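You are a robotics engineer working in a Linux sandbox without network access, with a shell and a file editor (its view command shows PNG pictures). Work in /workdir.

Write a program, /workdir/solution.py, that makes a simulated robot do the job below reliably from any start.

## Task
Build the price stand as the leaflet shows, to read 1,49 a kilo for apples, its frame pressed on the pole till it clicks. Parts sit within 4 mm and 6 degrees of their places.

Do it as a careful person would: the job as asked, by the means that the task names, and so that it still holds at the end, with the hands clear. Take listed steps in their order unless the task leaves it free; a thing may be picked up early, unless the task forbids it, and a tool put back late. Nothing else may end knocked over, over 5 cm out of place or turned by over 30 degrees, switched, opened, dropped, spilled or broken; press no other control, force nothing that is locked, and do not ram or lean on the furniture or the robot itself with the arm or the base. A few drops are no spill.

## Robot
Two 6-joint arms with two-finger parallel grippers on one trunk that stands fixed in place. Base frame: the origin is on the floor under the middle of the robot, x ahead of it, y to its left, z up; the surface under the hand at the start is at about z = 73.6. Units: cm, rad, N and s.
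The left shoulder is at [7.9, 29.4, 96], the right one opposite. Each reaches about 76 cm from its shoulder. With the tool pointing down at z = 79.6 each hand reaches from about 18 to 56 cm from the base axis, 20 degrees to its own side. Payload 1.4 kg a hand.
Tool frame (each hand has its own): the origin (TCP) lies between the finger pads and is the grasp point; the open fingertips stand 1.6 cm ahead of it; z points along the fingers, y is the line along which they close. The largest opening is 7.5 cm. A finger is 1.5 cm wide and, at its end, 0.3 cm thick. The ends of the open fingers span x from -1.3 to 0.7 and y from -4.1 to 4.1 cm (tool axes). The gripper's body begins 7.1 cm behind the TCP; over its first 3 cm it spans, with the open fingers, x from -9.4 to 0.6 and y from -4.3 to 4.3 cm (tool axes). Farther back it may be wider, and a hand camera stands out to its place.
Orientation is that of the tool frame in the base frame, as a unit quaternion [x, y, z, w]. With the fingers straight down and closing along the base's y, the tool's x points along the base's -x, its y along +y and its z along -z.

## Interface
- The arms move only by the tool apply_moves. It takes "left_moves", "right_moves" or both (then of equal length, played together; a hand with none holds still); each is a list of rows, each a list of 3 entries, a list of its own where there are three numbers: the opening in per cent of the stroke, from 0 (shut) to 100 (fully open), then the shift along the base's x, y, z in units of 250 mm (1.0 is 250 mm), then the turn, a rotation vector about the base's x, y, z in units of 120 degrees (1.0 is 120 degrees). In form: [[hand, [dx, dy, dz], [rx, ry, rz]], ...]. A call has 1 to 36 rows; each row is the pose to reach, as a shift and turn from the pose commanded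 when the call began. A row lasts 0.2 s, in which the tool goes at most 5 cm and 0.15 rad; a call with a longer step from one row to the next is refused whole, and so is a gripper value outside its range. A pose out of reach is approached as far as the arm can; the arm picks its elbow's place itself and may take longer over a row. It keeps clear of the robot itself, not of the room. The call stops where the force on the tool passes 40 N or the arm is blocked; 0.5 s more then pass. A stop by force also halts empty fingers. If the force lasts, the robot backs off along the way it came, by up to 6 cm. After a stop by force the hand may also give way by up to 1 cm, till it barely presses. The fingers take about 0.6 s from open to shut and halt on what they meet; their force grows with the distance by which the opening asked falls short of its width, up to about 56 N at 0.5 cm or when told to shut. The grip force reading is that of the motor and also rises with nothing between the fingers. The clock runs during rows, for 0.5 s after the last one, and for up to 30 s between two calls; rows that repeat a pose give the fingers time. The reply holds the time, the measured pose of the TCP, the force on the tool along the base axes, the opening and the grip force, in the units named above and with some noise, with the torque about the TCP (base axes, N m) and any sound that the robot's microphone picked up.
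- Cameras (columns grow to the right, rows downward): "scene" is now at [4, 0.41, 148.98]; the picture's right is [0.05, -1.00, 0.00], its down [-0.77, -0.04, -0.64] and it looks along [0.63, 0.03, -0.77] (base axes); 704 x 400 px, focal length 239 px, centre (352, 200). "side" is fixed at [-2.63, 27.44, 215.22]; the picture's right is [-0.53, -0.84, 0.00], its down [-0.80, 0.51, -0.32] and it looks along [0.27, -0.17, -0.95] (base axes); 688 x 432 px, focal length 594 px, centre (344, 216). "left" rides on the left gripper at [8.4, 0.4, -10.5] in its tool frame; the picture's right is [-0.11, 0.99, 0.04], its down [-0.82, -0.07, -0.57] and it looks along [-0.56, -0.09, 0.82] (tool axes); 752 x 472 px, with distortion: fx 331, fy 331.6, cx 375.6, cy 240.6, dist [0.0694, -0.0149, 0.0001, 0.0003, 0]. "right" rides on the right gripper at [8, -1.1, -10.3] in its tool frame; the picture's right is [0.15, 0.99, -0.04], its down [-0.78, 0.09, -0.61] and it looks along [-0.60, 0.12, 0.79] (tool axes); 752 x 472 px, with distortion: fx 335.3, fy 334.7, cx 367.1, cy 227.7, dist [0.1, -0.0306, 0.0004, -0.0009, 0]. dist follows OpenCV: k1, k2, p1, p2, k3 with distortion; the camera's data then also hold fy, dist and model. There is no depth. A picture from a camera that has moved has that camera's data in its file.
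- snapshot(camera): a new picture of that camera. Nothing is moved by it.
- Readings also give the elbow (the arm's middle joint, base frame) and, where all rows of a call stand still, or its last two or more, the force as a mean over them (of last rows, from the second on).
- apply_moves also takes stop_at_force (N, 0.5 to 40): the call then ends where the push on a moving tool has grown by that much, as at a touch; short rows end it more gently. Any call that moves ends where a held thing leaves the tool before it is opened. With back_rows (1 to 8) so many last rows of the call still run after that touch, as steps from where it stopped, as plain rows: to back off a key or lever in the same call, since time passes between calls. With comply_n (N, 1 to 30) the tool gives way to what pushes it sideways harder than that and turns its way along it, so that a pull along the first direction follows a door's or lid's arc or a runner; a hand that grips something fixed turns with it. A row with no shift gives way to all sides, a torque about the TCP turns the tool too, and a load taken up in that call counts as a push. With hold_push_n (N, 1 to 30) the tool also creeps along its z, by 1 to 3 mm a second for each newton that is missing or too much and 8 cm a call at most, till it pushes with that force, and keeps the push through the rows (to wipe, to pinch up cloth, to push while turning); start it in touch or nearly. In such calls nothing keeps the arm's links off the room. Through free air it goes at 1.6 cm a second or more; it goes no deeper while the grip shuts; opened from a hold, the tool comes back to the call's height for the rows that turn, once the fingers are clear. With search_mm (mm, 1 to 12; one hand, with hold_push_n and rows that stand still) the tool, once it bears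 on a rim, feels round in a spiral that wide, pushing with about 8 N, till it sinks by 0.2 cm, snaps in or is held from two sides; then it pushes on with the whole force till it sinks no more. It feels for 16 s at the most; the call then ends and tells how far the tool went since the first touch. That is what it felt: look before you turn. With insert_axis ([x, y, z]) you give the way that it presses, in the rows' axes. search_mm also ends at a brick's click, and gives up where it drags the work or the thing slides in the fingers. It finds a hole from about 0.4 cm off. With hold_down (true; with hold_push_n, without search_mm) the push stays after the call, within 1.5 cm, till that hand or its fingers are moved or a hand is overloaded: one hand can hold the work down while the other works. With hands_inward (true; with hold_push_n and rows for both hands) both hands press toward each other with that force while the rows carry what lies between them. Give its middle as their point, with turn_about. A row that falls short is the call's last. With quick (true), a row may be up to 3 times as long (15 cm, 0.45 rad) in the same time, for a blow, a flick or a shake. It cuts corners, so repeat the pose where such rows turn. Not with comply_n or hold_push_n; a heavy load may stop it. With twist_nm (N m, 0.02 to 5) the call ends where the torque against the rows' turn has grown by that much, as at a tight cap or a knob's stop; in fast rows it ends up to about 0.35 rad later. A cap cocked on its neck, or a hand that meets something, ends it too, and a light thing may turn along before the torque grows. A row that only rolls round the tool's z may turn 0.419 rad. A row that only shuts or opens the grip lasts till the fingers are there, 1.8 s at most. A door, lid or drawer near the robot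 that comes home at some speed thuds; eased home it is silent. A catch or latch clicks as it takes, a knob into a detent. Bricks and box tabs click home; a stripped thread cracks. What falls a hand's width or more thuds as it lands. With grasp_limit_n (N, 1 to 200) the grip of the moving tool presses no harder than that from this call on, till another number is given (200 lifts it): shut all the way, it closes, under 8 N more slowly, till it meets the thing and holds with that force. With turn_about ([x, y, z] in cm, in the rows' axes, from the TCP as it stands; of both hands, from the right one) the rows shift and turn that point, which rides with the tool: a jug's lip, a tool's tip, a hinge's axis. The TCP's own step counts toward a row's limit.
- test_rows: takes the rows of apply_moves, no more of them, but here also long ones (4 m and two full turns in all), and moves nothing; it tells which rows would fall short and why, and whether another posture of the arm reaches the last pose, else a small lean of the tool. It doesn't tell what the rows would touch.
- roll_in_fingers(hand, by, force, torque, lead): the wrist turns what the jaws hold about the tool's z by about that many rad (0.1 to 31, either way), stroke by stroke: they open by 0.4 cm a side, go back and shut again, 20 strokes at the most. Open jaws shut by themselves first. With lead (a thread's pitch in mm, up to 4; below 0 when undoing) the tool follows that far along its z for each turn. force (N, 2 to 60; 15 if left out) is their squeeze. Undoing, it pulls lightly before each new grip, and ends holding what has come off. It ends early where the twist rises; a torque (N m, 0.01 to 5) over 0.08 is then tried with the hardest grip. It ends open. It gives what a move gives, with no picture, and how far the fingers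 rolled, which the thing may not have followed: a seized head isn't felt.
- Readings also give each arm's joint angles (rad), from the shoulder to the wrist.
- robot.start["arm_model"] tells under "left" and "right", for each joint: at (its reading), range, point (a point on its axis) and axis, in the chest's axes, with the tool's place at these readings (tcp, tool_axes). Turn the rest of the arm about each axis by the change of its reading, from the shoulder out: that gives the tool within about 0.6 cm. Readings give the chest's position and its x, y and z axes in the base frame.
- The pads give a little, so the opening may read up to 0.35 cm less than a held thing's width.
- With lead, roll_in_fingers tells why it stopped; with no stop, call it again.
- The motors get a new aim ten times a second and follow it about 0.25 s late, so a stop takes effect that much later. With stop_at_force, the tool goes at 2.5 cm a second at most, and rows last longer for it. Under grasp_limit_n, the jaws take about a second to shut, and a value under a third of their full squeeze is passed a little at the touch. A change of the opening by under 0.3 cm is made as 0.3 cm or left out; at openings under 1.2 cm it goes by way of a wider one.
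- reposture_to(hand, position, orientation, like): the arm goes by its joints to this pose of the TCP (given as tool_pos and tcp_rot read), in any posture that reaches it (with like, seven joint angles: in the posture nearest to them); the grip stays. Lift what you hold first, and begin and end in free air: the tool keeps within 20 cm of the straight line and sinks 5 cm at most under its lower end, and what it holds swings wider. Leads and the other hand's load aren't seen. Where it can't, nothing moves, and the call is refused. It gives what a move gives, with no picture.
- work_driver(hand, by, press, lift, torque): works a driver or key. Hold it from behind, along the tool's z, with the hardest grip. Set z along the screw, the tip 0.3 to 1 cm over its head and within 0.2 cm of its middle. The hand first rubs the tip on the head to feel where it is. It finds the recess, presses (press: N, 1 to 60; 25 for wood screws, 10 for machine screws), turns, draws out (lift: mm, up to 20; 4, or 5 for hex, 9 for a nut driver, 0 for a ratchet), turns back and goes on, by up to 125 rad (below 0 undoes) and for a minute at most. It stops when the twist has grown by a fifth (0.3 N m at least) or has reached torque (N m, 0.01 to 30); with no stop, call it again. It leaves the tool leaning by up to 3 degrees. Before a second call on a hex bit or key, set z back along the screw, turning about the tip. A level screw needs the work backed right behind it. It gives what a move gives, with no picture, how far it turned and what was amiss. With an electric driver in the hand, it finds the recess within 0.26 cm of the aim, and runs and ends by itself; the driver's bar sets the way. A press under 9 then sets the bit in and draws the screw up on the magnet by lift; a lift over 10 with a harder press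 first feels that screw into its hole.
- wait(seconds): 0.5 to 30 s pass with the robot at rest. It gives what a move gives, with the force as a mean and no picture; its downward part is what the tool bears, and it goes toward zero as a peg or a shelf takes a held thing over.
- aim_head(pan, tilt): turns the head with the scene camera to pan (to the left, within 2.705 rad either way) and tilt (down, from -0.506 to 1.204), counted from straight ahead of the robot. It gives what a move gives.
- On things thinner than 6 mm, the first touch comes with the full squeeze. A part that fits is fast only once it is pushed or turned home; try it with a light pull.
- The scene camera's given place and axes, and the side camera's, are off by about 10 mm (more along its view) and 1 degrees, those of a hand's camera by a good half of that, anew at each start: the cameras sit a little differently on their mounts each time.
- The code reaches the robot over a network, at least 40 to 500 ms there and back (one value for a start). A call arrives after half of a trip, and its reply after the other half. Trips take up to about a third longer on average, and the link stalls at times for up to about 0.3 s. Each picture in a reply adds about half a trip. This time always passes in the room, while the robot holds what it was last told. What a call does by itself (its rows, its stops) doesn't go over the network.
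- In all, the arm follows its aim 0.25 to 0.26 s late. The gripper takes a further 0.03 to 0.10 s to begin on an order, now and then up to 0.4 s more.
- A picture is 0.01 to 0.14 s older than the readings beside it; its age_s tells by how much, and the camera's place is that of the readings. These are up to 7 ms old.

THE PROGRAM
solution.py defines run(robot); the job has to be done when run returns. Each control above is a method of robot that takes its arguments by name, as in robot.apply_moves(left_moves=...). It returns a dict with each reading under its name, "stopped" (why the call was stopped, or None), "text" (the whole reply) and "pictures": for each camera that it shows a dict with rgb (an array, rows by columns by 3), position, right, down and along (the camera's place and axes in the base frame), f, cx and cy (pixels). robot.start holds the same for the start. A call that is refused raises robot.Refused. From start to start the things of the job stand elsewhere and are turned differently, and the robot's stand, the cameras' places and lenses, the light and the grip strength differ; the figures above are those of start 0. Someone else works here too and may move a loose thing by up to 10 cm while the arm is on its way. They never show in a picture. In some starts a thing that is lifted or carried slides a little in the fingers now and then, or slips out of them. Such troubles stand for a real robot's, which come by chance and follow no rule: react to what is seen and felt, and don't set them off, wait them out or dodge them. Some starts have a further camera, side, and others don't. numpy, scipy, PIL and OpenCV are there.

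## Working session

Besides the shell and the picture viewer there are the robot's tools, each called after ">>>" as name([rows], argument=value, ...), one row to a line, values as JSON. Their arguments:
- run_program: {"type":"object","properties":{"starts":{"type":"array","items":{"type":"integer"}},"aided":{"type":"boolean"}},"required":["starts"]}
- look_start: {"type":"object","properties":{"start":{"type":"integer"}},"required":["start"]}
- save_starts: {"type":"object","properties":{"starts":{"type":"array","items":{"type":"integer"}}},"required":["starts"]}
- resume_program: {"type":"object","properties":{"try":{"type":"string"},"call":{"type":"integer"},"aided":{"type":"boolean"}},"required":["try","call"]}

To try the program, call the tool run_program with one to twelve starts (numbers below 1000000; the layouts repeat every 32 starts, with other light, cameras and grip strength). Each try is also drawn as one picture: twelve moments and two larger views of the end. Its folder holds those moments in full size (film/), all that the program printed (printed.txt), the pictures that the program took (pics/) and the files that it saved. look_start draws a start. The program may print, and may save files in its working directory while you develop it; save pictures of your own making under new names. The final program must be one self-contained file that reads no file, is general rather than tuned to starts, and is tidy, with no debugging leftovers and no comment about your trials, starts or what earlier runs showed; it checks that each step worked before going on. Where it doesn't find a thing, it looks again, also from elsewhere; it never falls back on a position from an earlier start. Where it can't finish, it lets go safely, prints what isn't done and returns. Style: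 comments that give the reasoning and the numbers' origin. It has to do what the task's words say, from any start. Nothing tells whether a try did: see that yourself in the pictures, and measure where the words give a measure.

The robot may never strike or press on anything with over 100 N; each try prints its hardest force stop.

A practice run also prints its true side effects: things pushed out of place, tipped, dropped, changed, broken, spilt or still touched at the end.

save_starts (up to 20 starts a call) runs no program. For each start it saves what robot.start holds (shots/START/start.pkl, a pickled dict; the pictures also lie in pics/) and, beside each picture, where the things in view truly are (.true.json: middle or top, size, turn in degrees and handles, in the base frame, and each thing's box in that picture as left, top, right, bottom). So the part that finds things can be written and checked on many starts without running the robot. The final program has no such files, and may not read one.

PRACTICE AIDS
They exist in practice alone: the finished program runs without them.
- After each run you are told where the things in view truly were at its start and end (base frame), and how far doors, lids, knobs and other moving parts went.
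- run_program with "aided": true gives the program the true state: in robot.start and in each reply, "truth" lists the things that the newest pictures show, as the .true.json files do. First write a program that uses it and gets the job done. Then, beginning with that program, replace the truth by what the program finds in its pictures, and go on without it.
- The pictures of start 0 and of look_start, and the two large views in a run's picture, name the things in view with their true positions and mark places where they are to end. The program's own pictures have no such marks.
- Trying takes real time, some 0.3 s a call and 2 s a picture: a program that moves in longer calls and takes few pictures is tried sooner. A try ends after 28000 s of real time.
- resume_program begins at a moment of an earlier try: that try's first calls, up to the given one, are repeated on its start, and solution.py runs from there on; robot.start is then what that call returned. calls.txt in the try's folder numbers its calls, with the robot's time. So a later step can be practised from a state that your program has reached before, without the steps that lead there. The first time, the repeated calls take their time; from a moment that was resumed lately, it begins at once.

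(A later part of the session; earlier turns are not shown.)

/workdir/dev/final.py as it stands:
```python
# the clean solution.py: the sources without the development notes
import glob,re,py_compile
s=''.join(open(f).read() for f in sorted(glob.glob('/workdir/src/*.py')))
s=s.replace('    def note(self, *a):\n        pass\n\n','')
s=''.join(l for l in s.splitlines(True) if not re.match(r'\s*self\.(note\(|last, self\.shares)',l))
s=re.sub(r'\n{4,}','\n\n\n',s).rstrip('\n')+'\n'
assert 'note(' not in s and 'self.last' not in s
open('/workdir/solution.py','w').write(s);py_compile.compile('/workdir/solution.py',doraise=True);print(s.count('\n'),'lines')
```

>>> run_program(starts=[800,801,802,803,804,805,806,807,808,809,810,811])

```text
start 800: the program ran to its end; ended at 864 s after 338 calls; force stops 0; side effects: none; picture: runs/081_start800/film.png
truly, at the start (base frame, cm): price stand foot middle [42.3, 10.0, 75.1], turned -28.0 degrees; square pole middle [40.8, 26.0, 78.7], turned -90.0 degrees; figure one tile middle [43.0, -27.5, 77.4], turned -76.0 degrees; figure four tile middle [50.2, -25.8, 77.4], turned -76.0 degrees; figure nine tile middle [39.7, -14.1, 77.4], turned -76.0 degrees; kilo tile middle [48.1, -11.6, 77.4], turned -85.0 degrees; apple card middle [44.3, 40.0, 80.6], turned -87.0 degrees; price frame middle [35.9, 45.5, 75.6], turned -48.0 degrees; figure seven tile middle [41.3, -20.8, 77.4], turned -76.0 degrees; parts board middle [40.2, 36.9, 75.2], turned -87.0 degrees; tile rack middle [44.9, -19.9, 74.9], turned -76.0 degrees; leaflet middle [66.5, 15.2, 86.9], turned -84.0 degrees; figure six tile middle [48.6, -19.0, 77.4], turned -76.0 degrees
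truly, at the end (base frame, cm): price stand foot middle [27.1, 10.3, 75.1], turned -135.0 degrees; square pole middle [27.1, 10.3, 78.5], turned -135.0 degrees; figure one tile middle [22.1, 14.6, 86.6], turned -45.0 degrees; figure four tile middle [25.2, 11.5, 86.6], turned -45.0 degrees; figure nine tile middle [28.3, 8.4, 86.6], turned -45.0 degrees; kilo tile middle [31.5, 5.2, 86.6], turned -45.0 degrees; apple card middle [27.4, 10.5, 89.8], turned -45.0 degrees; price frame middle [27.1, 10.3, 84.7], turned -45.0 degrees; parts board middle [40.2, 36.9, 75.2], turned -87.0 degrees; figure seven tile middle [41.1, -20.9, 77.4], turned -76.0 degrees
Trouble with the frame: the left arm was stopped (stopped in row 8 (left hand): the held thing left the tool; the commanded pose is now the measured one)
Trouble with the frame: no hand can reach the frame
The price stand is built.

start 801: the program ran to its end; ended at 787 s after 305 calls; force stops 0; side effects: none; picture: runs/081_start801/film.png
truly, at the start (base frame, cm): price stand foot middle [41.2, -0.3, 75.6], turned -21.0 degrees; square pole middle [50.9, 9.6, 79.3], turned -167.0 degrees; figure one tile middle [44.2, -22.6, 77.9], turned -99.0 degrees; figure four tile middle [49.5, -37.9, 77.9], turned -99.0 degrees; figure nine tile middle [52.8, -24.6, 77.9], turned 79.0 degrees; kilo tile middle [41.9, -36.7, 77.9], turned 81.0 degrees; apple card middle [54.3, 24.1, 81.2], turned -86.0 degrees; price frame middle [40.2, 25.8, 75.8], turned -130.0 degrees; figure seven tile middle [43.1, -29.6, 77.9], turned -99.0 degrees; tile rack middle [46.9, -30.2, 75.4], turned -99.0 degrees; figure six tile middle [50.7, -30.9, 77.9], turned -99.0 degrees; parts board middle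 [50.1, 20.8, 75.7], turned -86.0 degrees; leaflet middle [72.5, -7.7, 87.3], turned -95.0 degrees
truly, at the end (base frame, cm): price stand foot middle [30.2, -1.8, 75.6], turned -24.0 degrees; square pole middle [30.2, -1.8, 79.1], turned 66.0 degrees; figure one tile middle [23.8, 0.5, 87.5], turned -24.0 degrees; figure four tile middle [27.9, -1.3, 87.5], turned -24.0 degrees; figure nine tile middle [32.0, -3.2, 87.5], turned -24.0 degrees; kilo tile middle [36.2, -5.1, 87.5], turned -24.0 degrees; apple card middle [30.4, -1.5, 90.8], turned -24.0 degrees; price frame middle [30.2, -1.8, 85.5], turned -24.0 degrees; figure seven tile middle [42.9, -29.6, 77.9], turned -99.0 degrees; figure six tile middle [50.7, -30.9, 77.9], turned -99.0 degrees; tile rack middle [46.9, -30.3, 75.4], turned -99.0 degrees
The price stand is built.

start 802: the program ran to its end; ended at 848 s after 324 calls; force stops 0; side effects: none; picture: runs/081_start802/film.png
truly, at the start (base frame, cm): price stand foot middle [39.6, 0.3, 74.8], turned 159.0 degrees; square pole middle [46.9, 14.8, 78.5], turned 0.0 degrees; figure one tile middle [50.6, -28.0, 77.1], turned -54.0 degrees; figure four tile middle [57.1, -23.2, 77.1], turned -54.0 degrees; figure nine tile middle [42.1, -16.2, 77.1], turned -54.0 degrees; kilo tile middle [48.6, -11.5, 77.1], turned -54.0 degrees; apple card middle [49.5, 29.5, 80.5], turned -85.0 degrees; price frame middle [37.5, 33.6, 75.1], turned 15.0 degrees; parts board middle [45.9, 26.1, 74.9], turned -85.0 degrees; figure seven tile middle [46.3, -22.1, 77.1], turned -54.0 degrees; figure six tile middle [52.9, -17.4, 77.1], turned -54.0 degrees; tile rack middle [49.5, -19.8, 74.6], turned -54.0 degrees; leaflet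 middle [73.7, 16.5, 86.4], turned -103.0 degrees
truly, at the end (base frame, cm): price stand foot middle [31.6, -4.7, 74.8], turned 134.0 degrees; square pole middle [31.6, -4.7, 78.3], turned -45.0 degrees; figure one tile middle [26.4, -0.1, 86.8], turned -45.0 degrees; figure four tile middle [29.6, -3.4, 86.8], turned -45.0 degrees; figure nine tile middle [32.8, -6.6, 86.8], turned -45.0 degrees; kilo tile middle [36.1, -9.9, 86.8], turned -45.0 degrees; apple card middle [31.9, -4.5, 90.1], turned -45.0 degrees; price frame middle [31.6, -4.7, 84.8], turned -45.0 degrees
Trouble with the frame: no free way for the left arm
The price stand is built.

start 803: the program ran to its end; ended at 761 s after 310 calls; force stops 0; side effects: none; picture: runs/081_start803/film.png
truly, at the start (base frame, cm): price stand foot middle [52.3, 3.5, 75.7], turned -58.0 degrees; square pole middle [52.4, 18.4, 79.4], turned -83.0 degrees; figure one tile middle [46.9, -29.2, 78.0], turned -69.0 degrees; figure four tile middle [54.4, -26.4, 78.0], turned -69.0 degrees; figure nine tile middle [41.9, -15.8, 78.0], turned -69.0 degrees; kilo tile middle [49.3, -13.1, 78.0], turned -69.0 degrees; apple card middle [55.0, 33.0, 81.3], turned -83.0 degrees; price frame middle [42.4, 37.0, 76.1], turned 51.0 degrees; parts board middle [51.0, 29.5, 75.8], turned -83.0 degrees; figure seven tile middle [44.4, -22.5, 78.0], turned -69.0 degrees; tile rack middle [48.0, -21.2, 75.5], turned -69.0 degrees; figure six tile middle [51.9, -19.7, 78.0], turned -69.0 degrees
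truly, at the end (base frame, cm): price stand foot middle [29.0, -1.6, 75.7], turned -46.0 degrees; square pole middle [29.0, -1.6, 79.2], turned -136.0 degrees; figure one tile middle [23.9, 2.9, 87.5], turned -45.0 degrees; figure four tile middle [27.1, -0.3, 87.5], turned -45.0 degrees; figure nine tile middle [30.3, -3.5, 87.5], turned -45.0 degrees; kilo tile middle [33.5, -6.7, 87.5], turned -45.0 degrees; apple card middle [29.3, -1.3, 90.9], turned -45.0 degrees; price frame middle [29.0, -1.6, 85.6], turned -45.0 degrees; figure seven tile middle [44.6, -22.5, 78.0], turned -70.0 degrees
The price stand is built.

start 804: the program ran to its end; ended at 721 s after 302 calls; force stops 0; side effects: none; picture: runs/081_start804/film.png
truly, at the start (base frame, cm): price stand foot middle [53.0, 1.5, 76.1], turned 47.0 degrees; square pole middle [54.1, 24.1, 79.6], turned 15.0 degrees; figure one tile middle [42.4, -28.5, 78.3], turned -82.0 degrees; figure four tile middle [49.8, -27.5, 78.3], turned -82.0 degrees; figure nine tile middle [40.6, -15.0, 78.3], turned -82.0 degrees; kilo tile middle [47.8, -14.0, 78.3], turned -82.0 degrees; apple card middle [57.1, 36.0, 81.4], turned -81.0 degrees; price frame middle [43.4, 19.5, 76.2], turned 9.0 degrees; figure seven tile middle [41.5, -21.8, 78.3], turned -82.0 degrees; parts board middle [53.4, 32.5, 76.2], turned -81.0 degrees; tile rack middle [45.1, -21.3, 75.9], turned -82.0 degrees; figure six tile middle [48.7, -20.8, 78.3], turned -82.0 degrees
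truly, at the end (base frame, cm): price stand foot middle [32.4, -2.8, 76.1], turned 45.0 degrees; square pole middle [32.4, -2.8, 79.4], turned -44.0 degrees; figure one tile middle [27.4, 1.4, 87.4], turned -44.0 degrees; figure four tile middle [30.5, -1.6, 87.4], turned -44.0 degrees; figure nine tile middle [33.6, -4.6, 87.4], turned -44.0 degrees; kilo tile middle [36.7, -7.7, 87.4], turned -44.0 degrees; apple card middle [32.6, -2.7, 90.6], turned -44.0 degrees; price frame middle [32.4, -2.8, 85.5], turned -44.0 degrees; figure seven tile middle [41.6, -21.7, 78.3], turned -83.0 degrees; parts board middle [53.4, 32.5, 76.2], turned -81.0 degrees
The price stand is built.

start 805: the program ran to its end; ended at 838 s after 303 calls; force stops 0; side effects: none; picture: runs/081_start805/film.png
truly, at the start (base frame, cm): price stand foot middle [33.0, -2.8, 74.9], turned -1.0 degrees; square pole middle [54.5, 3.4, 78.6], turned -83.0 degrees; figure one tile middle [40.8, -24.6, 77.2], turned -111.0 degrees; figure four tile middle [48.2, -27.4, 77.2], turned -111.0 degrees; figure nine tile middle [45.9, -11.2, 77.2], turned -111.0 degrees; kilo tile middle [53.3, -14.0, 77.2], turned -111.0 degrees; apple card middle [57.3, 18.0, 80.6], turned -83.0 degrees; price frame middle [35.3, 24.3, 74.4], turned 96.0 degrees; figure seven tile middle [43.3, -17.9, 77.2], turned -111.0 degrees; tile rack middle [47.2, -19.3, 74.7], turned -111.0 degrees; figure six tile middle [50.8, -20.7, 77.2], turned -111.0 degrees; parts board middle [53.2, 14.6, 75.0], turned -83.0 degrees
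truly, at the end (base frame, cm): price stand foot middle [33.0, -2.8, 74.9], turned -1.0 degrees; square pole middle [33.0, -2.8, 78.4], turned 179.0 degrees; figure one tile middle [32.7, 4.0, 86.8], turned -91.0 degrees; figure four tile middle [32.6, -0.5, 86.8], turned -91.0 degrees; figure nine tile middle [32.5, -5.1, 86.8], turned -91.0 degrees; kilo tile middle [32.3, -9.6, 86.8], turned -91.0 degrees; apple card middle [33.4, -2.9, 90.1], turned -91.0 degrees; price frame middle [33.0, -2.8, 84.8], turned -91.0 degrees
The price stand is built.

start 806: the program ran to its end; ended at 927 s after 352 calls; force stops 0; side effects: none; picture: runs/081_start806/film.png
truly, at the start (base frame, cm): price stand foot middle [57.3, 9.1, 74.8], turned 59.0 degrees; square pole middle [53.9, 24.1, 78.7], turned -1.0 degrees; figure one tile middle [34.9, -20.4, 77.2], turned -106.0 degrees; figure four tile middle [42.7, -22.6, 77.2], turned -106.0 degrees; figure nine tile middle [38.7, -5.6, 77.2], turned -106.0 degrees; kilo tile middle [47.2, -8.0, 77.2], turned -106.0 degrees; apple card middle [58.3, 37.1, 80.7], turned -85.0 degrees; price frame middle [42.3, 10.8, 74.2], turned -68.0 degrees; figure seven tile middle [36.7, -13.0, 77.2], turned -106.0 degrees; figure six tile middle [45.1, -15.4, 77.2], turned -106.0 degrees; tile rack middle [40.9, -14.2, 74.6], turned -106.0 degrees; parts board middle [53.8, 33.5, 74.9], turned -85.0 degrees
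truly, at the end (base frame, cm): price stand foot middle [34.1, 30.6, 74.8], turned 25.0 degrees; square pole middle [34.1, 30.7, 78.5], turned -65.0 degrees; figure one tile middle [30.4, 37.0, 87.4], turned -65.0 degrees; figure four tile middle [32.5, 32.6, 87.4], turned -65.0 degrees; figure nine tile middle [34.6, 28.2, 87.4], turned -65.0 degrees; kilo tile middle [36.6, 23.8, 87.4], turned -65.0 degrees; apple card middle [34.4, 30.8, 90.9], turned -65.0 degrees; price frame middle [34.1, 30.7, 85.3], turned -65.0 degrees
Trouble with the card: no hand can reach the card
The price stand is built.

start 807: the program ran to its end; ended at 905 s after 314 calls; force stops 0; side effects: none; picture: runs/081_start807/film.png
truly, at the start (base frame, cm): price stand foot middle [56.3, -3.2, 74.9], turned 160.0 degrees; square pole middle [45.7, 19.9, 78.3], turned -124.0 degrees; figure one tile middle [50.1, -32.7, 77.0], turned -84.0 degrees; figure four tile middle [57.5, -31.7, 77.0], turned -83.0 degrees; figure nine tile middle [48.5, -19.2, 77.0], turned -83.0 degrees; kilo tile middle [55.7, -18.3, 77.0], turned -83.0 degrees; apple card middle [55.4, 30.2, 80.2], turned -116.0 degrees; price frame middle [39.4, -4.4, 74.4], turned 82.0 degrees; figure seven tile middle [49.4, -25.9, 77.0], turned -83.0 degrees; parts board middle [50.4, 29.5, 74.9], turned -116.0 degrees; tile rack middle [53.0, -25.5, 74.7], turned -83.0 degrees; figure six tile middle [56.6, -25.0, 77.0], turned -83.0 degrees
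truly, at the end (base frame, cm): price stand foot middle [27.9, -1.1, 74.9], turned -106.0 degrees; square pole middle [27.8, -1.1, 78.2], turned 164.0 degrees; figure one tile middle [29.2, 5.2, 86.1], turned -106.0 degrees; figure four tile middle [28.0, 1.2, 86.1], turned -106.0 degrees; figure nine tile middle [26.8, -3.0, 86.1], turned -106.0 degrees; kilo tile middle [25.6, -7.2, 86.1], turned -106.0 degrees; apple card middle [28.2, -1.2, 89.3], turned -106.0 degrees; price frame middle [27.8, -1.1, 84.2], turned -106.0 degrees; figure seven tile middle [49.5, -25.9, 77.0], turned -83.0 degrees; parts board middle [50.4, 29.5, 74.9], turned -116.0 degrees
The price stand is built.

start 808: the program ran to its end; ended at 862 s after 318 calls; force stops 0; side effects: none; picture: runs/081_start808/film.png
truly, at the start (base frame, cm): price stand foot middle [48.5, -1.5, 76.2], turned -6.0 degrees; square pole middle [45.2, 15.5, 79.6], turned -23.0 degrees; figure one tile middle [38.8, -25.9, 78.4], turned -126.0 degrees; figure four tile middle [44.6, -30.1, 78.4], turned -126.0 degrees; figure nine tile middle [46.5, -15.1, 78.4], turned -126.0 degrees; kilo tile middle [52.4, -19.2, 78.4], turned -126.0 degrees; apple card middle [53.1, 26.9, 81.4], turned -107.0 degrees; price frame middle [37.9, 24.5, 76.4], turned 157.0 degrees; figure seven tile middle [42.7, -20.5, 78.4], turned -126.0 degrees; figure six tile middle [48.5, -24.6, 78.4], turned -126.0 degrees; tile rack middle [45.6, -22.6, 76.0], turned -126.0 degrees; parts board middle [48.3, 25.4, 76.3], turned -107.0 degrees; leaflet middle [70.7, 6.9, 88.0], turned -90.0 degrees
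truly, at the end (base frame, cm): price stand foot middle [31.0, -0.8, 76.2], turned 94.0 degrees; square pole middle [31.0, -0.8, 79.5], turned -86.0 degrees; figure one tile middle [30.1, 5.4, 87.2], turned -87.0 degrees; figure four tile middle [30.4, 1.3, 87.2], turned -87.0 degrees; figure nine tile middle [30.7, -3.0, 87.2], turned -87.0 degrees; kilo tile middle [30.9, -7.3, 87.2], turned -87.0 degrees; apple card middle [31.4, -0.8, 90.3], turned -87.0 degrees; price frame middle [31.0, -0.8, 85.4], turned -87.0 degrees; figure six tile middle [48.7, -24.8, 78.4], turned -126.0 degrees; figure seven tile middle [42.8, -20.5, 78.4], turned -126.0 degrees
Check: the tile one sits 0.4 cm too high
The price stand is built.

start 809: the program ran to its end; ended at 800 s after 315 calls; force stops 0; side effects: none; picture: runs/081_start809/film.png
truly, at the start (base frame, cm): price stand foot middle [34.2, -5.5, 75.6], turned 93.0 degrees; square pole middle [47.0, 8.9, 79.3], turned 15.0 degrees; figure one tile middle [37.5, -37.9, 77.9], turned -69.0 degrees; figure four tile middle [44.7, -35.2, 77.9], turned -69.0 degrees; figure nine tile middle [32.5, -24.5, 77.9], turned -69.0 degrees; kilo tile middle [39.7, -21.8, 77.9], turned -69.0 degrees; apple card middle [48.4, 23.7, 81.2], turned -78.0 degrees; price frame middle [35.2, 20.2, 75.8], turned -32.0 degrees; figure seven tile middle [35.0, -31.2, 77.9], turned -69.0 degrees; figure six tile middle [42.2, -28.5, 77.9], turned -69.0 degrees; tile rack middle [38.6, -29.8, 75.4], turned -69.0 degrees; parts board middle [44.7, 19.9, 75.7], turned -78.0 degrees; leaflet middle [68.4, -5.6, 87.3], turned -91.0 degrees
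truly, at the end (base frame, cm): price stand foot middle [30.1, 1.9, 75.6], turned 135.0 degrees; square pole middle [30.1, 1.9, 79.1], turned -45.0 degrees; figure one tile middle [24.9, 6.3, 87.5], turned -45.0 degrees; figure four tile middle [28.1, 3.2, 87.5], turned -45.0 degrees; figure nine tile middle [31.3, 0.0, 87.5], turned -45.0 degrees; kilo tile middle [34.6, -3.3, 87.5], turned -45.0 degrees; apple card middle [30.3, 2.0, 90.8], turned -45.0 degrees; price frame middle [30.1, 1.9, 85.5], turned -45.0 degrees; figure seven tile middle [35.0, -31.2, 77.9], turned -69.0 degrees; tile rack middle [38.7, -29.8, 75.4], turned -69.0 degrees; figure six tile middle [42.5, -28.4, 77.9], turned -69.0 degrees
Trouble with the frame: the frame can't be seen where expected
The price stand is built.

start 810: the program ran to its end; ended at 889 s after 348 calls; force stops 0; side effects: none; picture: runs/081_start810/film.png
truly, at the start (base frame, cm): price stand foot middle [58.2, 8.3, 76.2], turned 134.0 degrees; square pole middle [47.2, 24.1, 80.1], turned -110.0 degrees; figure one tile middle [43.9, -26.1, 78.6], turned -79.0 degrees; figure four tile middle [51.8, -24.6, 78.6], turned -79.0 degrees; figure nine tile middle [41.1, -11.5, 78.6], turned -79.0 degrees; kilo tile middle [49.3, -9.9, 78.6], turned -79.0 degrees; apple card middle [55.3, 37.4, 82.1], turned -104.0 degrees; price frame middle [34.9, 24.9, 75.7], turned -108.0 degrees; figure seven tile middle [42.5, -18.8, 78.6], turned -79.0 degrees; tile rack middle [46.5, -18.0, 76.0], turned -79.0 degrees; figure six tile middle [50.7, -17.2, 78.6], turned -79.0 degrees; parts board middle [50.0, 35.5, 76.3], turned -104.0 degrees
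truly, at the end (base frame, cm): price stand foot middle [31.5, 2.9, 76.2], turned 85.0 degrees; square pole middle [31.5, 2.8, 79.9], turned -96.0 degrees; figure one tile middle [24.4, 3.1, 88.6], turned -7.0 degrees; figure four tile middle [29.1, 2.6, 88.6], turned -7.0 degrees; figure nine tile middle [33.8, 2.0, 88.6], turned -7.0 degrees; kilo tile middle [38.6, 1.5, 88.6], turned -7.0 degrees; apple card middle [31.5, 3.2, 92.1], turned -7.0 degrees; price frame middle [31.5, 2.8, 86.5], turned -7.0 degrees; parts board middle [50.1, 35.5, 76.3], turned -104.0 degrees; figure seven tile middle [41.8, -19.1, 78.6], turned -78.0 degrees
The price stand is built.

start 811: the program ran to its end; ended at 787 s after 305 calls; force stops 0; side effects: none; picture: runs/081_start811/film.png
truly, at the start (base frame, cm): price stand foot middle [51.1, 1.1, 75.6], turned 175.0 degrees; square pole middle [45.7, 14.6, 79.2], turned -81.0 degrees; figure one tile middle [40.0, -31.7, 77.9], turned -78.0 degrees; figure four tile middle [47.6, -30.1, 77.9], turned -78.0 degrees; figure nine tile middle [44.7, -16.5, 77.9], turned -78.0 degrees; kilo tile middle [38.1, -16.8, 77.9], turned -72.0 degrees; apple card middle [49.9, 28.4, 81.1], turned -89.0 degrees; price frame middle [73.9, 31.8, 75.2], turned 93.0 degrees; figure seven tile middle [38.6, -24.9, 77.9], turned -78.0 degrees; figure six tile middle [46.2, -23.3, 77.9], turned -78.0 degrees; tile rack middle [42.5, -24.0, 75.5], turned -78.0 degrees; parts board middle [45.6, 25.5, 75.7], turned -89.0 degrees
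truly, at the end (base frame, cm): price stand foot middle [29.2, 1.2, 75.6], turned 45.0 degrees; square pole middle [29.2, 1.2, 79.0], turned -45.0 degrees; figure one tile middle [24.2, 5.5, 87.1], turned -45.0 degrees; figure four tile middle [27.3, 2.4, 87.1], turned -45.0 degrees; figure nine tile middle [30.4, -0.7, 87.1], turned -45.0 degrees; kilo tile middle [33.6, -3.8, 87.1], turned -45.0 degrees; apple card middle [29.5, 1.4, 90.4], turned -45.0 degrees; price frame middle [29.2, 1.2, 85.2], turned -45.0 degrees; figure seven tile middle [38.7, -24.9, 77.9], turned -78.0 degrees; parts board middle [45.6, 25.5, 75.7], turned -89.0 degrees
The price stand is built.
```

```bash
cd /workdir; cp solution.py dev/solution_081.py; python3 dev/final.py; cmp solution.py dev/solution_081.py && echo same; sed -n 470,1110p solution.py
```

```text
2414 lines
same
        self.lo, self.hi = boxes[:, 0:6:2], boxes[:, 1:6:2]
        eye, found = np.eye(3), []
        for k, (lo, hi) in enumerate(zip(self.lo, self.hi)):
            for a in range(3):
                b, c = (a + 1) % 3, (a + 2) % 3
                length = hi[a] - lo[a]
                # Long edges are sampled thinly, so that short ones count too.
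                n = int(np.ceil(min(length / step, 2.2 * np.sqrt(length / step))))
                for sb, sc in ((-1, -1), (-1, 1), (1, -1), (1, 1)):
                    u = np.tile((1 + sb * eye[b] + sc * eye[c]) / 2, (n, 1))
                    u[:, a] = (np.arange(n) + 0.5) / n
                    found.append(np.c_[np.full(n, k), u,
                                       np.tile(np.r_[eye[a], sb * eye[b], sc * eye[c]], (n, 1))])
        found = np.vstack(found)
        k, u = found[:, 0].astype(int), found[:, 1:4]
        points = self.lo[k] + u * (self.hi[k] - self.lo[k])
        n1, n2 = found[:, 7:10], found[:, 10:13]
        # An outer edge has solid in one of the four quadrants round it only.
        keep = ~np.any([self.holds(points + 0.02 * (i * n1 + j * n2))
                        for i, j in ((1, 1), (1, -1), (-1, 1))], axis=0)
        self.box, self.u = k[keep], u[keep]
        self.points, self.tangents = points[keep], found[keep, 4:7]
        self.n1, self.n2, self.round = n1[keep], n2[keep], boxes[k[keep], 6]
        self.middle = (self.lo.min(0) + self.hi.max(0)) / 2

    def holds(self, points):
        p = points[:, None]
        return np.any(np.all((p > self.lo) & (p < self.hi), axis=2), axis=1)

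    def hides(self, eye, points, margin=0.0):
        """Which of the points lie behind the boxes, seen from the eye."""
        ray = points - eye
        ray = np.where(np.abs(ray) < 1e-9, 1e-9, ray)[:, None]
        a, b = (self.lo - margin - eye) / ray, (self.hi + margin - eye) / ray
        enter, leave = np.minimum(a, b).max(2), np.maximum(a, b).min(2)
        return np.any((enter < leave) & (enter < 1) & (leave > 0), axis=1)

    def edges(self, eye):
        """Visible edge points, their tangents, weights and numbers. An outline
        lies where the line of sight grazes the rounding; a crease between two
        visible faces is fainter and counts less."""
        sight = eye - self.points
        sight /= norm(sight, axis=1)[:, None]
        f1, f2 = np.sum(sight * self.n1, 1), np.sum(sight * self.n2, 1)
        outline = (f1 > 0) != (f2 > 0)
        both = self.n1 + self.n2
        out = np.abs(f2)[:, None] * self.n1 + np.abs(f1)[:, None] * self.n2
        out = np.where(outline[:, None], out, both)
        out /= np.maximum(norm(out, axis=1), 1e-9)[:, None]
        points = self.points + self.round[:, None] * (out - both)
        i = np.flatnonzero(outline | (np.minimum(f1, f2) > 0.12))
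        i = i[~self.hides(eye, self.points[i] + 0.01 * both[i])]
        weight = np.where(outline[i], 1.0, np.where(self.round[i] > 0.1, 0.1, 0.5))
        return points[i], self.tangents[i], weight, i


class Outline:
    """Polylines in space that are always in plain view."""

    def __init__(self, lines, step=0.15):
        parts = []
        for line in lines:
            for a, b in zip(line, line[1:]):
                n = int(np.clip(norm(b - a) / step, 2, 14))
                t = (np.arange(n)[:, None] + 1) / (n + 1)
                parts.append(np.c_[a + t * (b - a), np.tile(unit(b - a), (n, 1))])
        self.points, self.tangents = np.hsplit(np.vstack(parts), 2)
        self.middle = self.points.mean(0)

    def hides(self, eye, points, margin=0.0):
        return np.zeros(len(points), bool)

    def edges(self, eye):
        return self.points, self.tangents, np.ones(len(self.points)), np.arange(len(self.points))


class Solid:
    """The convex hull of some corners; it only hides things."""

    def __init__(self, corners):
        self.planes = ConvexHull(corners).equations

    def hides(self, eye, points, margin=0.0):
        outside, closing = self.planes @ np.r_[eye, 1] - margin, (eye - points) @ self.planes[:, :3].T
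        t = outside / np.where(np.abs(closing) < 1e-9, 1e-9, closing)
        return np.where(closing > -1e-9, t, 0).max(1).clip(0) < np.where(closing > -1e-9, 1, t).min(1).clip(None, 1)


class Balls:
    """Balls (x, y, z, radius); they only hide things."""

    def __init__(self, balls):
        self.balls = np.asarray(balls, float)

    def hides(self, eye, points, margin=0.0):
        ray, to = points - eye, self.balls[:, :3] - eye
        t = np.clip(ray @ to.T / np.sum(ray ** 2, axis=1)[:, None], 0, 1)
        return np.any(norm(t[..., None] * ray[:, None] - to, axis=2) < self.balls[:, 3] + margin, axis=1)


class View:
    """A picture freed of distortion, with its gradients."""

    def __init__(self, picture):
        self.focal = vec(picture["f"], picture.get("fy", picture["f"]))
        self.centre = vec(picture["cx"], picture["cy"])
        self.rgb = np.ascontiguousarray(picture["rgb"])
        self.height, self.width = self.rgb.shape[:2]
        self.free = np.zeros((self.height, self.width), np.uint8)
        self.free[3:-3, 3:-3] = 1
        if "dist" in picture:
            K = np.eye(3)
            K[[0, 1], [0, 1]], K[:2, 2] = self.focal, self.centre
            maps = cv2.initUndistortRectifyMap(K, np.asarray(picture["dist"], float), None, K,
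                                               (self.width, self.height), cv2.CV_32FC1)
            self.rgb = cv2.remap(self.rgb, *maps, cv2.INTER_CUBIC, borderMode=cv2.BORDER_REPLICATE)
            self.free = cv2.remap(self.free, *maps, cv2.INTER_NEAREST)
        # Gradients are taken relative to the local brightness, so that edges on
        # dark parts count, whatever the exposure.
        image = cv2.GaussianBlur(self.rgb.astype(np.float32), (0, 0), 0.6)
        level = cv2.GaussianBlur(image.mean(2), (0, 0), 5)[..., None] + 0.25 * image.mean()
        self.gx = cv2.Sobel(image, cv2.CV_32F, 1, 0) / (8 * level)
        self.gy = cv2.Sobel(image, cv2.CV_32F, 0, 1) / (8 * level)
        self.maps = {}

    def project(self, points):
        """Pixels of points given in the camera's axes."""
        return points[..., :2] / np.maximum(points[..., 2:], 0.5) * self.focal + self.centre

    def rays(self, pixels):
        flat = (np.asarray(pixels, float) - self.centre) / self.focal
        return np.concatenate([flat, np.ones_like(flat[..., :1])], axis=-1)

    def usable(self, pixels):
        x = np.clip(np.round(pixels[..., 0]), 0, self.width - 1).astype(int)
        y = np.clip(np.round(pixels[..., 1]), 0, self.height - 1).astype(int)
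        return self.free[y, x] > 0

    def sample(self, image, pixels):
        pixels = pixels.astype(np.float32)
        return cv2.remap(image, pixels[..., 0], pixels[..., 1], cv2.INTER_LINEAR)

    def profile(self, pixels, normals, reach):
        """Edge strength along each normal, in half pixels out to the reach."""
        steps = np.arange(-2 * reach - 1, 2 * reach + 2) / 2
        along = np.c_[-normals[:, 1], normals[:, 0]]
        line = pixels[:, None] + steps[None, :, None] * normals[:, None]
        gx, gy = (sum(self.sample(g, line + k * along[:, None]) for k in (-1.5, 0, 1.5)) / 3
                  for g in (self.gx, self.gy))
        nx, ny = normals[:, 0, None, None], normals[:, 1, None, None]
        across, askew = norm(gx * nx + gy * ny, axis=2), norm(gy * nx - gx * ny, axis=2)
        return steps, np.maximum(across - askew, 0) * self.usable(line)

    def edge_maps(self, spread):
        """For 12 directions, how well an edge within `spread` px matches."""
        if spread not in self.maps:
            gx, gy = (cv2.GaussianBlur(g, (0, 0), 0.8) for g in (self.gx, self.gy))
            xx, xy, yy = (gx * gx).sum(2), (gx * gy).sum(2), (gy * gy).sum(2)
            size, angle = np.sqrt(xx + yy), np.arctan2(2 * xy, xx - yy) / 2
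            good = size ** 2 / (size ** 2 + (2 * EDGE) ** 2) * self.free
            maps = []
            for k in range(12):
                m = good * np.exp(-(wrap(angle - k * np.pi / 12, np.pi) / 0.25) ** 2)
                m = cv2.dilate(m.astype(np.float32), np.ones((spread | 1, spread | 1), np.uint8))
                m = cv2.GaussianBlur(m, (0, 0), spread / 2)
                maps.append(np.where(self.free > 0, m, 0.2).astype(np.float32))
            self.maps[spread] = np.stack(maps)
        return self.maps[spread]

    def support(self, poses, points, tangents):
        """How well each edge point matches, at each pose in the camera's axes."""
        pixels = self.project(apply(poses, points))
        step = self.project(apply(poses, points + 0.05 * tangents)) - pixels
        k = np.round(np.arctan2(step[..., 0], -step[..., 1]) * 12 / np.pi).astype(int) % 12
        x, y = np.moveaxis(np.clip(pixels + 0.5, 0, [self.width - 1, self.height - 1]).astype(int), -1, 0)
        return self.edge_maps(3)[k, y, x]


EDGE = 0.025    # relative gradient of a faint but real edge; grain stays under half of it


class Fit:
    """Least squares over the poses of cameras and things. Edges seen in the
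    pictures and soft ties between poses (what the readings say) pull on them."""

    def __init__(self):
        self.poses = {"base": np.eye(4)}
        self.views, self.bodies, self.ties, self.blocks = {}, {}, [], []
        self.found = {}

    def add_view(self, name, view, M):
        self.views[name], self.poses[name] = view, M

    def add_body(self, name, shape, M, on=None, views=None):
        """A thing to look for. With `on` it rides rigidly on that other pose."""
        self.bodies[name] = (shape, on or name, inv(self.poses[on]) @ M if on else np.eye(4), views)
        if not on:
            self.poses[name] = M

    def add_block(self, shape, M, margin, on="base", views=None):
        """A thing that only hides others."""
        self.blocks.append((shape, on, inv(self.poses[on]) @ M, margin, views))

    def tie(self, a, b, sigma, relative=None, at=None):
        """Holds b near its pose relative to a: sigma is three lengths and three
        angles, in b's axes or in those of the pose `at` that rides on b."""
        relative = inv(self.poses[a]) @ self.poses[b] if relative is None else relative
        weight = np.diag(1 / np.asarray(sigma, float))
        self.ties.append((a, b, inv(relative), weight if at is None else weight @ adjoint(inv(at))))

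    def place(self, name):
        if name in self.bodies:
            return self.poses[self.bodies[name][1]] @ self.bodies[name][2]
        return self.poses[name]

    def visible(self, v, name, M=None):
        """Edge points of a body in a view: in its carrier's and the camera's
        axes, pixels, normals, weights and numbers."""
        view, camera = self.views[v], self.poses[v]
        shape, _, offset, _ = self.bodies[name]
        M = self.place(name) if M is None else M
        points, tangents, weight, index = shape.edges(apply(inv(M), camera[:3, 3]))
        seen = inv(camera) @ M
        local = apply(seen, points)
        pixels = view.project(local)
        step = view.project(local + 0.05 * tangents @ seen[:3, :3].T) - pixels
        length = norm(step, axis=1)
        # An edge that points almost at the camera has no direction in the picture.
        keep = view.usable(pixels) & (local[:, 2] > 2) & (length * local[:, 2] > 0.0125 * view.focal[0])
        others = [(b[0], self.place(n), 0.04) for n, b in self.bodies.items()
                  if n != name and (b[3] is None or v in b[3])]
        others += [(b[0], self.poses[b[1]] @ b[2], b[3]) for b in self.blocks if b[4] is None or v in b[4]]
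        for other, at, margin in others:
            i = np.flatnonzero(keep)
            into = inv(at)
            keep[i] = ~other.hides(apply(into, camera[:3, 3]), apply(into @ M, points[i]), margin)
        normals = np.c_[-step[:, 1], step[:, 0]] / np.maximum(length, 1e-9)[:, None]
        return [x[keep] for x in (apply(offset, points), local, pixels, normals, weight, index)]

    def rate(self, name, poses):
        """How well a body's edges match at each of many poses that show it from
        much the same side as its present one."""
        shape, _, offset, views = self.bodies[name]
        hits, total = np.zeros(len(poses)), 8
        for v in views or self.views:
            points, _, _, _, weight, index = self.visible(v, name)
            every = len(points) // 120 + 1
            points, weight, index = apply(inv(offset), points[::every]), weight[::every], index[::every]
            hits += self.views[v].support(inv(self.poses[v]) @ poses, points, shape.tangents[index]) @ weight
            total += weight.sum()
        return hits / total

    def match(self, reach):
        """Pairs each visible edge point with the likeliest edge on its normal."""
        self.found = {}
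        for v, view in self.views.items():
            for name, (_, _, _, views) in self.bodies.items():
                if views is not None and v not in views:
                    continue
                points, local, pixels, normals, weight, index = self.visible(v, name)
                if not len(points):
                    continue
                steps, s = view.profile(pixels, normals, reach)
                peak = (s[:, 1:-1] >= s[:, :-2]) & (s[:, 1:-1] > s[:, 2:]) & (s[:, 1:-1] > 0.4 * EDGE)
                good = s[:, 1:-1] / (s[:, 1:-1] + 2 * EDGE)
                k = np.argmax(peak * good * np.exp(-(steps[1:-1] / reach) ** 2), axis=1)
                i = np.arange(len(k))
                a, b, c = s[i, k], s[i, k + 1], s[i, k + 2]
                offset = steps[k + 1] + np.clip((a - c) / np.minimum(a - 2 * b + c, -1e-9), -1, 1) / 4
                strength = peak[i, k] * b ** 2 / (b ** 2 + EDGE ** 2)
                self.found[v, name] = dict(points=points, normals=normals, weight=weight, index=index,
                                           target=pixels + offset[:, None] * normals,
                                           strength=strength, miss=-offset, near=np.maximum(13 / local[:, 2], 1))

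    def solve(self, reaches=(6, 4, 3, 2, 2)):
        names = [n for n in self.poses if n != "base"]
        slot = {n: slice(6 * i, 6 * i + 6) for i, n in enumerate(names)}
        for reach in reaches:
            self.match(reach)
            for soft in (reach / 2, reach / 3, reach / 4):
                H, g = 1e-6 * np.eye(6 * len(names)), np.zeros(6 * len(names))
                for residual, jacobians in self.terms(soft):
                    jacobians = [(slot[n], J) for n, J in jacobians if n in slot]
                    for i, Ji in jacobians:
                        g[i] += Ji.T @ residual
                        for j, Jj in jacobians:
                            H[i, j] += Ji.T @ Jj
                step = -np.linalg.solve(H, g)
                for n in names:
                    self.poses[n] = self.poses[n] @ untwist(step[slot[n]])
        return self

    def terms(self, soft):
< truncated lines 297-348 >
...hits.append((score[i, j], penalty[i, j], turn([-slides[i] / view.focal[1], slides[j] / view.focal[0], 0]) @ change))
    _, penalties, changes = map(np.array, zip(*sorted(hits, key=FIRST, reverse=True)[:8 + 2 * best]))
    for size in (1, 0.8, 0.6, 0.4, 0.3):
        x = rng.normal(size=(len(changes), 150, 6)) * np.linspace(0, size, 150)[:, None] * (0.15, 0.15, 0.4, 0.02, 0.02, 0.02)
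        tries = changes[:, None] @ pose(p=middle + x[..., :3]) @ rx(x[..., 3]) @ ry(x[..., 4]) @ rz(x[..., 5]) @ shift(*-middle)
        scores = view.support(tries, local, tangents) @ weight / weight.sum()
        changes = tries[range(len(tries)), scores.argmax(1)]
    return list(camera @ inv(changes[np.argsort(penalties - scores.max(1))[:best]]))


def best_of(fit, starts, reaches=(6, 4, 3, 2), names=(None,), view=None, trust=0.003):
    """Solves the fit from several sets of first guesses and keeps the best: each
    named thing counts alike, with the matches that it has beyond chance. The strain
    on the ties counts against that, by `trust`."""
    origin, results = dict(fit.poses), []
    for guess in starts:
        fit.poses = {**origin, **guess}
        fit.solve(reaches)
        strain = sum(r @ r for (r, _), _ in zip(fit.terms(1), fit.ties))
        results.append(([fit.quality(n, view) for n in names], strain, fit.poses))
    qualities, strains, poses = zip(*results)
    share, count = np.transpose(qualities)
    matches = (share - 0.3) * count / (count.max(1, keepdims=True) + 8)
    fit.poses = poses[np.argmax(matches.mean(0) - trust * np.array(strains))]
    return fit.solve((2, 2))


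# ---------------------------------------------------------------- the things
# Boxes (x0, x1, y0, y1, z0, z1, rounding), measured by fitting them to close
# pictures. All parts share one scale, which is found at each start. A part's
# origin is the middle of its bottom; its front looks along -y.

def block(x, y, z0, z1, rounding=0.03, at=(0, 0)):
    return [[at[0] - x, at[0] + x, at[1] - y, at[1] + y, z0, z1, rounding]]


def ring(outer, inner, z0, z1, at=(0, 0)):
    (X, Y), (x, y) = outer, inner
    return [b for s in (-1, 1) for b in block((X - x) / 2, Y, z0, z1, at=(at[0] + s * (X + x) / 2, at[1]))
            + block(x, (Y - y) / 2, z0, z1, at=(at[0], at[1] + s * (Y + y) / 2))]


def frame_boxes():
    """Socket, floor, back wall, middle wall, front lip, then the posts."""
    boxes = [[-9.45, 9.45, *b] for b in ([-1.08, 1.1, 2, 2.75], [0.65, 0.94, 2.75, 7.4],
                                         [-0.26, 0.16, 2.75, 6.63], [-1.08, -0.77, 2.75, 3.3])]
    for x in (-4.6, 0, 4.6):
        boxes += [[x - 0.245, x + 0.245, -0.77, -0.26, 2.75, 5.82], [x - 0.55, x + 0.55, -1.08, -0.77, 3.3, 5.82]]
    for s in (-1, 1):
        boxes += [[*sorted([s * 9.45, s * inner]), *b] for inner, b in (
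            (9.05, [0.16, 0.65, 2.75, 7.4]), (9.0, [-0.77, -0.26, 2.75, 5.82]), (8.65, [-1.08, -0.77, 3.3, 5.82]))]
    return ring((1.09, 1.09), (0.535, 0.535), 0, 2) + [b + [0.04] for b in boxes]


SLOTS = [(x, y) for y in (-4, 4) for x in (-7.2, 0, 7.2)]
POLE_HOLDER, CARD_HOLDER, PEG = (11.3, 0), (-3, 4.25), (-3, -3.57)
PLATES = ("foot", "board", "rack")
BOXES = {
    "foot": block(6.5, 6.5, 0, 0.8, 0.37) + ring((1.297, 1.297), (0.735, 0.735), 0.8, 3.19),
    "pole": block(0.7, 0.7, 0, 7, 0.05) + block(0.5, 0.5, 7, 8.6, 0.1),
    "frame": frame_boxes(),
    "tile": block(2, 0.2, 0, 5.8),
    "card": block(9, 0.2, 0, 12.5),
    "board": block(13.5, 6, 0, 1, 0.17) + ring((9.75, 0.78), (9.25, 0.3), 1, 3.35, CARD_HOLDER)
    + ring((1.6, 1.6), (0.85, 0.85), 1, 3, POLE_HOLDER) + block(0.5, 0.5, 1, 2.6, at=PEG),
    "rack": block(10.5, 6, 0, 1, 0.18) + [b for at in SLOTS for b in ring((2.65, 0.77), (2.18, 0.32), 1, 2.8, at)],
    "leaflet": block(21, 0.2, 0, 28) + [[-20.1, 20.1, -0.25, 0, z - 0.05, z + 0.05, 0] for z in (0.9, 12.9, 25)]
    + [[x - 0.05, x + 0.05, -0.25, 0, 0.9, 25, 0] for x in np.linspace(-20.1, 20.1, 5)],     # its printed lines
}
# Fewer and fuller boxes, for keeping clear.
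HULLS = {
    **BOXES,
    "foot": BOXES["foot"][:1] + block(1.3, 1.3, 0.8, 3.2),
    "frame": block(1.09, 1.09, 0, 2) + block(9.45, 1.09, 2, 5.82) + block(9.45, 0.6, 5.82, 7.4, at=(0, 0.34)),
    "board": BOXES["board"][:1] + BOXES["board"][-1:] + block(9.75, 0.78, 1, 3.35, at=CARD_HOLDER)
    + block(1.6, 1.6, 1, 3, at=POLE_HOLDER),
    "rack": BOXES["rack"][:1] + [b for at in SLOTS for b in block(2.65, 0.77, 1, 2.8, at=at)],
    "leaflet": block(21.5, 7, 0, 28.5, at=(0, 6.3)),
}
# The robot's own platform, the mast of its head and the feet of its arms.
TRUNK = [[-12, 16.7, -45, 45, 60, 89.5], [-9, 3, -5, 5, 89, 160], [2, 10, 26, 34, 89, 97], [2, 10, -34, -26, 89, 97]]


class Joint:
    """Where a part belongs: its seat on its parent, that deep under the rim.

    The fits have half a millimetre of play, less than the arms can hit. So a part
    finds the opening by touch, on a `way` of x, y, height over the rim, share of
    the tilt about its corner, and yaw. The way overshoots by some millimetres,
    which the soft arm takes up."""

    def __init__(self, parent, seat, depth, way, corner=0, tilt=(0, 0)):
        self.parent, self.seat, self.depth = parent, seat, depth
        self.way, self.corner, self.tilt = way, vec(corner, 0, 0), vec(*tilt, 0)

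    def poses(self, scale):
        """The way as poses in the seat's axes."""
        return [shift(x, y, z + self.depth * scale) @ turn(share * self.tilt + yaw * UP, scale * self.corner)
                for x, y, z, share, yaw in self.way]


def pocket(x):
    """A tile comes tilted and off to one side, slides down along the middle wall
    till its low corner is in, is drawn sideways against the post and set upright."""
    return Joint("frame", (x, -0.515, 2.75), 3.07, corner=-2, tilt=(0.04, -0.2), way=[
        (0.75, -0.3, 1.3, 1, -0.04), (0.75, -0.3, -0.15, 1, -0.04), (0.75, 0.6, -0.25, 1, -0.04),
        (0.6, 0.6, -0.65, 1, -0.04), (-0.7, 0.6, -0.7, 1, -0.04), (-0.7, 0.6, -0.65, 0.65, 0.04),
        (-0.4, 0.4, -1.2, 0, 0.02), (0, 0.1, -1.6, 0, 0)])


# A square peg rubs round on the rim, ever wider and harder, till it drops in.
SPIRAL = [(0, 0, 0.6, 0, 0), (0, 0, -0.25, 0, 0),
          *[(r * np.cos(15 * np.pi * r), r * np.sin(15 * np.pi * r), -0.1 - r, 0, 0) for r in np.linspace(0.2, 0.6, 19)],
          (0, 0, -0.7, 0, 0), (0, 0, -1.2, 0, 0)]
# In the leaflet's order.
JOINTS = {
    "foot": Joint("table", (0, 0, 0), 0, [(0, 0, 1.5, 0, 0)]),
    "pole": Joint("foot", (0, 0, 0.8), 2.39, SPIRAL),
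    "frame": Joint("pole", (0, 0, 7), 1.6, SPIRAL),
    "tile one": pocket(-6.9), "tile four": pocket(-2.3), "tile nine": pocket(2.3), "tile kilo": pocket(6.9),
    # The card comes up against the tiles' backs, then slides down along the back wall.
    "card": Joint("frame", (0, 0.405, 2.75), 4.65, corner=9, tilt=(0, 0.085), way=[
        (-0.8, 0.15, 1.8, 1, 0), (-0.8, 0.15, -0.2, 1, 0), (-0.8, -0.8, -0.3, 1, 0), (-0.8, -0.8, -0.9, 1, 0),
        (-0.8, 0.6, -0.95, 1, 0), (-0.8, 0.6, -1.4, 1, 0), (0.7, 0.5, -1.45, 1, 0), (0.5, 0.7, -1.7, 0, -0.02),
        (-0.4, 0.7, -1.9, 0, 0.02), (0, 0.2, -2.5, 0, 0)]),
}


def kind_of(name):
    return name.split()[0]


def lying(M):
    return M[2, 2] < 0.9


class World:
    """Where the things are believed to be, and the room that they leave."""

    def __init__(self, scale, table, poses=(), rests=()):
        self.scale, self.table = scale, table
        self.shapes = {kind: Shape(boxes, self.size(kind)) for kind, boxes in BOXES.items()}
        self.poses = dict(poses)
        self.rests = dict(rests)    # name: (what it rests on, how loosely, its seat there if it has one)

    def size(self, name):
        return 1 if name == "leaflet" else self.scale

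    def shape(self, name):
        return self.shapes[kind_of(name)]

    def at(self, x, y, z):
        """A shift given in the parts' nominal measures."""
        return shift(x * self.scale, y * self.scale, z * self.scale)

    def level(self, M):
        """The nearest pose that stands flat on the table."""
        return shift(*M[:2, 3], self.table) @ rz(yaw_of(M))

    def hull(self, name):
        return np.array(HULLS[kind_of(name)])[:, :6] * self.size(name)

    def middle(self, name):
        return apply(self.poses[name], self.shape(name).middle)

    def over(self, name, points):
        """Which of the points are over a thing's plate."""
        return np.all(abs(apply(inv(self.poses[name]), points)[..., :2]) < self.hull(name)[0, [1, 3]], axis=-1)

    def ground(self, points):
        """The height of the table, or of the plate, under each point."""
        return self.table + sum(self.over(n, points) * self.hull(n)[0, 5] for n in PLATES if n in self.poses)

    def move(self, name, M):
        """Puts a thing elsewhere, with all that rests on it."""
        for other, (parent, _, _) in self.rests.items():
            if parent == name and other in self.poses:
                self.move(other, M @ inv(self.poses[name]) @ self.poses[other])
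        self.poses[name] = M

    def update(self, poses):
        for name in sorted(poses, key=lambda n: -len(self.family(n))):
            self.move(name, poses[name])

    def settle(self, name, M):
        """Notes a thing as resting loosely where it was found."""
        self.move(name, M)
        if name in PLATES or name == "leaflet":
            self.rests[name] = ("table", ON_TABLE if name in PLATES else LYING, None)
            return
        plate = next((n for n in PLATES if n in self.poses and self.over(n, self.middle(name))), "table")
        self.rests[name] = (plate, LYING if lying(M) else STANDING, None)

    def wobbly(self, name):
        """Whether a part stands outside the holders, where a touch topples it."""
        return self.rests[name][1] is STANDING and not any(
            norm(self.poses[name][:3, 3] - apply(self.poses[plate], self.scale * vec(*spot, 1))) < 0.7
            for plate, spot in HOLDERS.values())

    def family(self, name):
        """A thing and all that rests on it."""
        return [name] + [n for other, rest in self.rests.items() if rest[0] == name for n in self.family(other)]

    def company(self, name):
        """All that rests, directly or not, on the same thing as this one."""
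        parent = self.rests[name][0]
        return self.company(parent) if parent in self.poses else self.family(name)

    def balls(self, name, M=np.eye(4), radius=0.2):
        """Small balls along the edges of a thing's hull."""
        points = []
        for box in self.hull(name):
            lo, hi = box[0::2] + radius, np.maximum(box[1::2] - radius, box[0::2] + radius)
            axes = [np.linspace(a, b, int(np.ceil((b - a) / 2.5 - 0.1)) + 1) for a, b in zip(lo, hi)]
            points += list(np.transpose(grid(*axes)))
        return placed(M, np.c_[points, np.full(len(points), radius)])

    def hidden(self, eye, points, without, more=()):
        """Which of the points the things, or more (shape, pose, margin), hide from an eye."""
        hiders = [*more] + [(self.shape(n), M, 0) for n, M in self.poses.items() if n not in without]
        return np.any([shape.hides(apply(inv(M), eye), apply(inv(M), points), m) for shape, M, m in hiders], axis=0)

    def room(self, balls, without=(), only=None):
        """The least gap between the balls and the things, for each set of balls."""
        things = [(self.poses[n], self.hull(n)) for n in only or self.poses if n not in without]
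        points, radii = np.vsplit(np.array(balls.reshape(-1, 4).T, np.float32, order="C"), [3])
        gap = np.full_like(radii, 9)
        if only is None:
            things.append((np.eye(4), TRUNK))
            gap = np.minimum(gap, points[2] - radii - np.float32(self.table))
        for M, boxes in things:
            into, (lo, hi) = np.float32(inv(M)), np.float32(boxes).reshape(-1, 3, 1, 2).transpose(3, 0, 1, 2)
            local = into[:3, :3] @ points + into[:3, 3:]
            near = np.flatnonzero(box_distance(local, lo.min(0), hi.max(0)) < gap + radii)
            gap[0, near] = np.minimum(gap[0, near], box_distance(local.take(near, 1), lo, hi).min(0) - radii[0, near])
        return gap.reshape(balls.shape[:-1]).min(-1).astype(float)


def box_distance(points, lo, hi):
    return np.sqrt(np.sum((points - np.minimum(np.maximum(points, lo), hi)) ** 2, axis=-2))


def gap_between(a, b):
    """The least gap between two sets of balls."""
    a, b = np.float32(a), np.float32(b)
    squares = (np.sum(a[..., :3] ** 2, -1)[..., :, None] + np.sum(b[..., :3] ** 2, -1)[..., None, :]
               - 2 * a[..., :3] @ np.swapaxes(b[..., :3], -1, -2))
    return (np.sqrt(np.maximum(squares, 0)) - a[..., :, None, 3] - b[..., None, :, 3]).min((-1, -2)).astype(float)


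def arm_gap(a, b):
    """The room between two arms' balls. The robot itself halts when links or
    hand bodies come within 4 cm of each other."""
    return np.minimum(gap_between(a, b), gap_between(a[..., :16, :], b[..., :16, :]) - 3.5)


def find_route(start, goal, room, rng):
    """Corners of a way in joint space on which `room` stays at 2 cm, or near the
    ends at what it is there. Corners are drawn round the two ends and between
    them, mostly with the shoulder drawn back, which lifts the hand."""
    reach = vec(40, 40, 35, 25, 20, 12)     # cm that a rad of each joint moves the hand
    ends = np.minimum(room(np.array([start, goal])) - 0.25, 2)

    def length(a, b):
        return norm((b - a) * reach, axis=-1)

    def free(a, b):
        for step in (12, 1.5):
            path = np.linspace(a, b, int(length(a, b) / step) + 3)[1:-1]
            need = np.minimum(ends[0] + 0.1 * length(start, path), ends[1] + 0.1 * length(path, goal))
            if np.any(room(path) < np.minimum(need, 2)):
                return False
        return True

    if free(start, goal):
        return [goal]
    middles = start + rng.choice([0, 0, 0.25, 0.5, 0.75, 1, 1], (1000, 1)) * (goal - start)
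    spread = rng.uniform(0.2, 1.6, (1000, 1)) * (rng.normal(size=(1000, 6)) * [0.25, 0.2, 0.3, 0.3, 0.25, 0.3]
                                                 - [0, 0.3, 0, 0, 0, 0])
    corners = np.clip(middles + spread, LOWEST + 0.1, HIGHEST - 0.1)
    corners = corners[room(corners) > 2.5]
    trees = [[start]], [[goal]]
    for corner in sorted(corners, key=lambda q: length(start, q) + length(q, goal))[::2]:
        ways = []
        for tree in trees:
            nearest = sorted(tree[1:], key=lambda way: length(way[-1], corner) + 10 * len(way))[:1]
            way = next((way + [corner] for way in tree[:1] + nearest if free(way[-1], corner)), None)
            if way:
                tree.append(way)
                ways.append(way)
        if len(ways) == 2:
            return ways[0][1:] + ways[1][-2::-1]
    return None


# ------------------------------------------------------- moving and looking
# How loosely a thing rests: standard deviations of three shifts and three turns.
```

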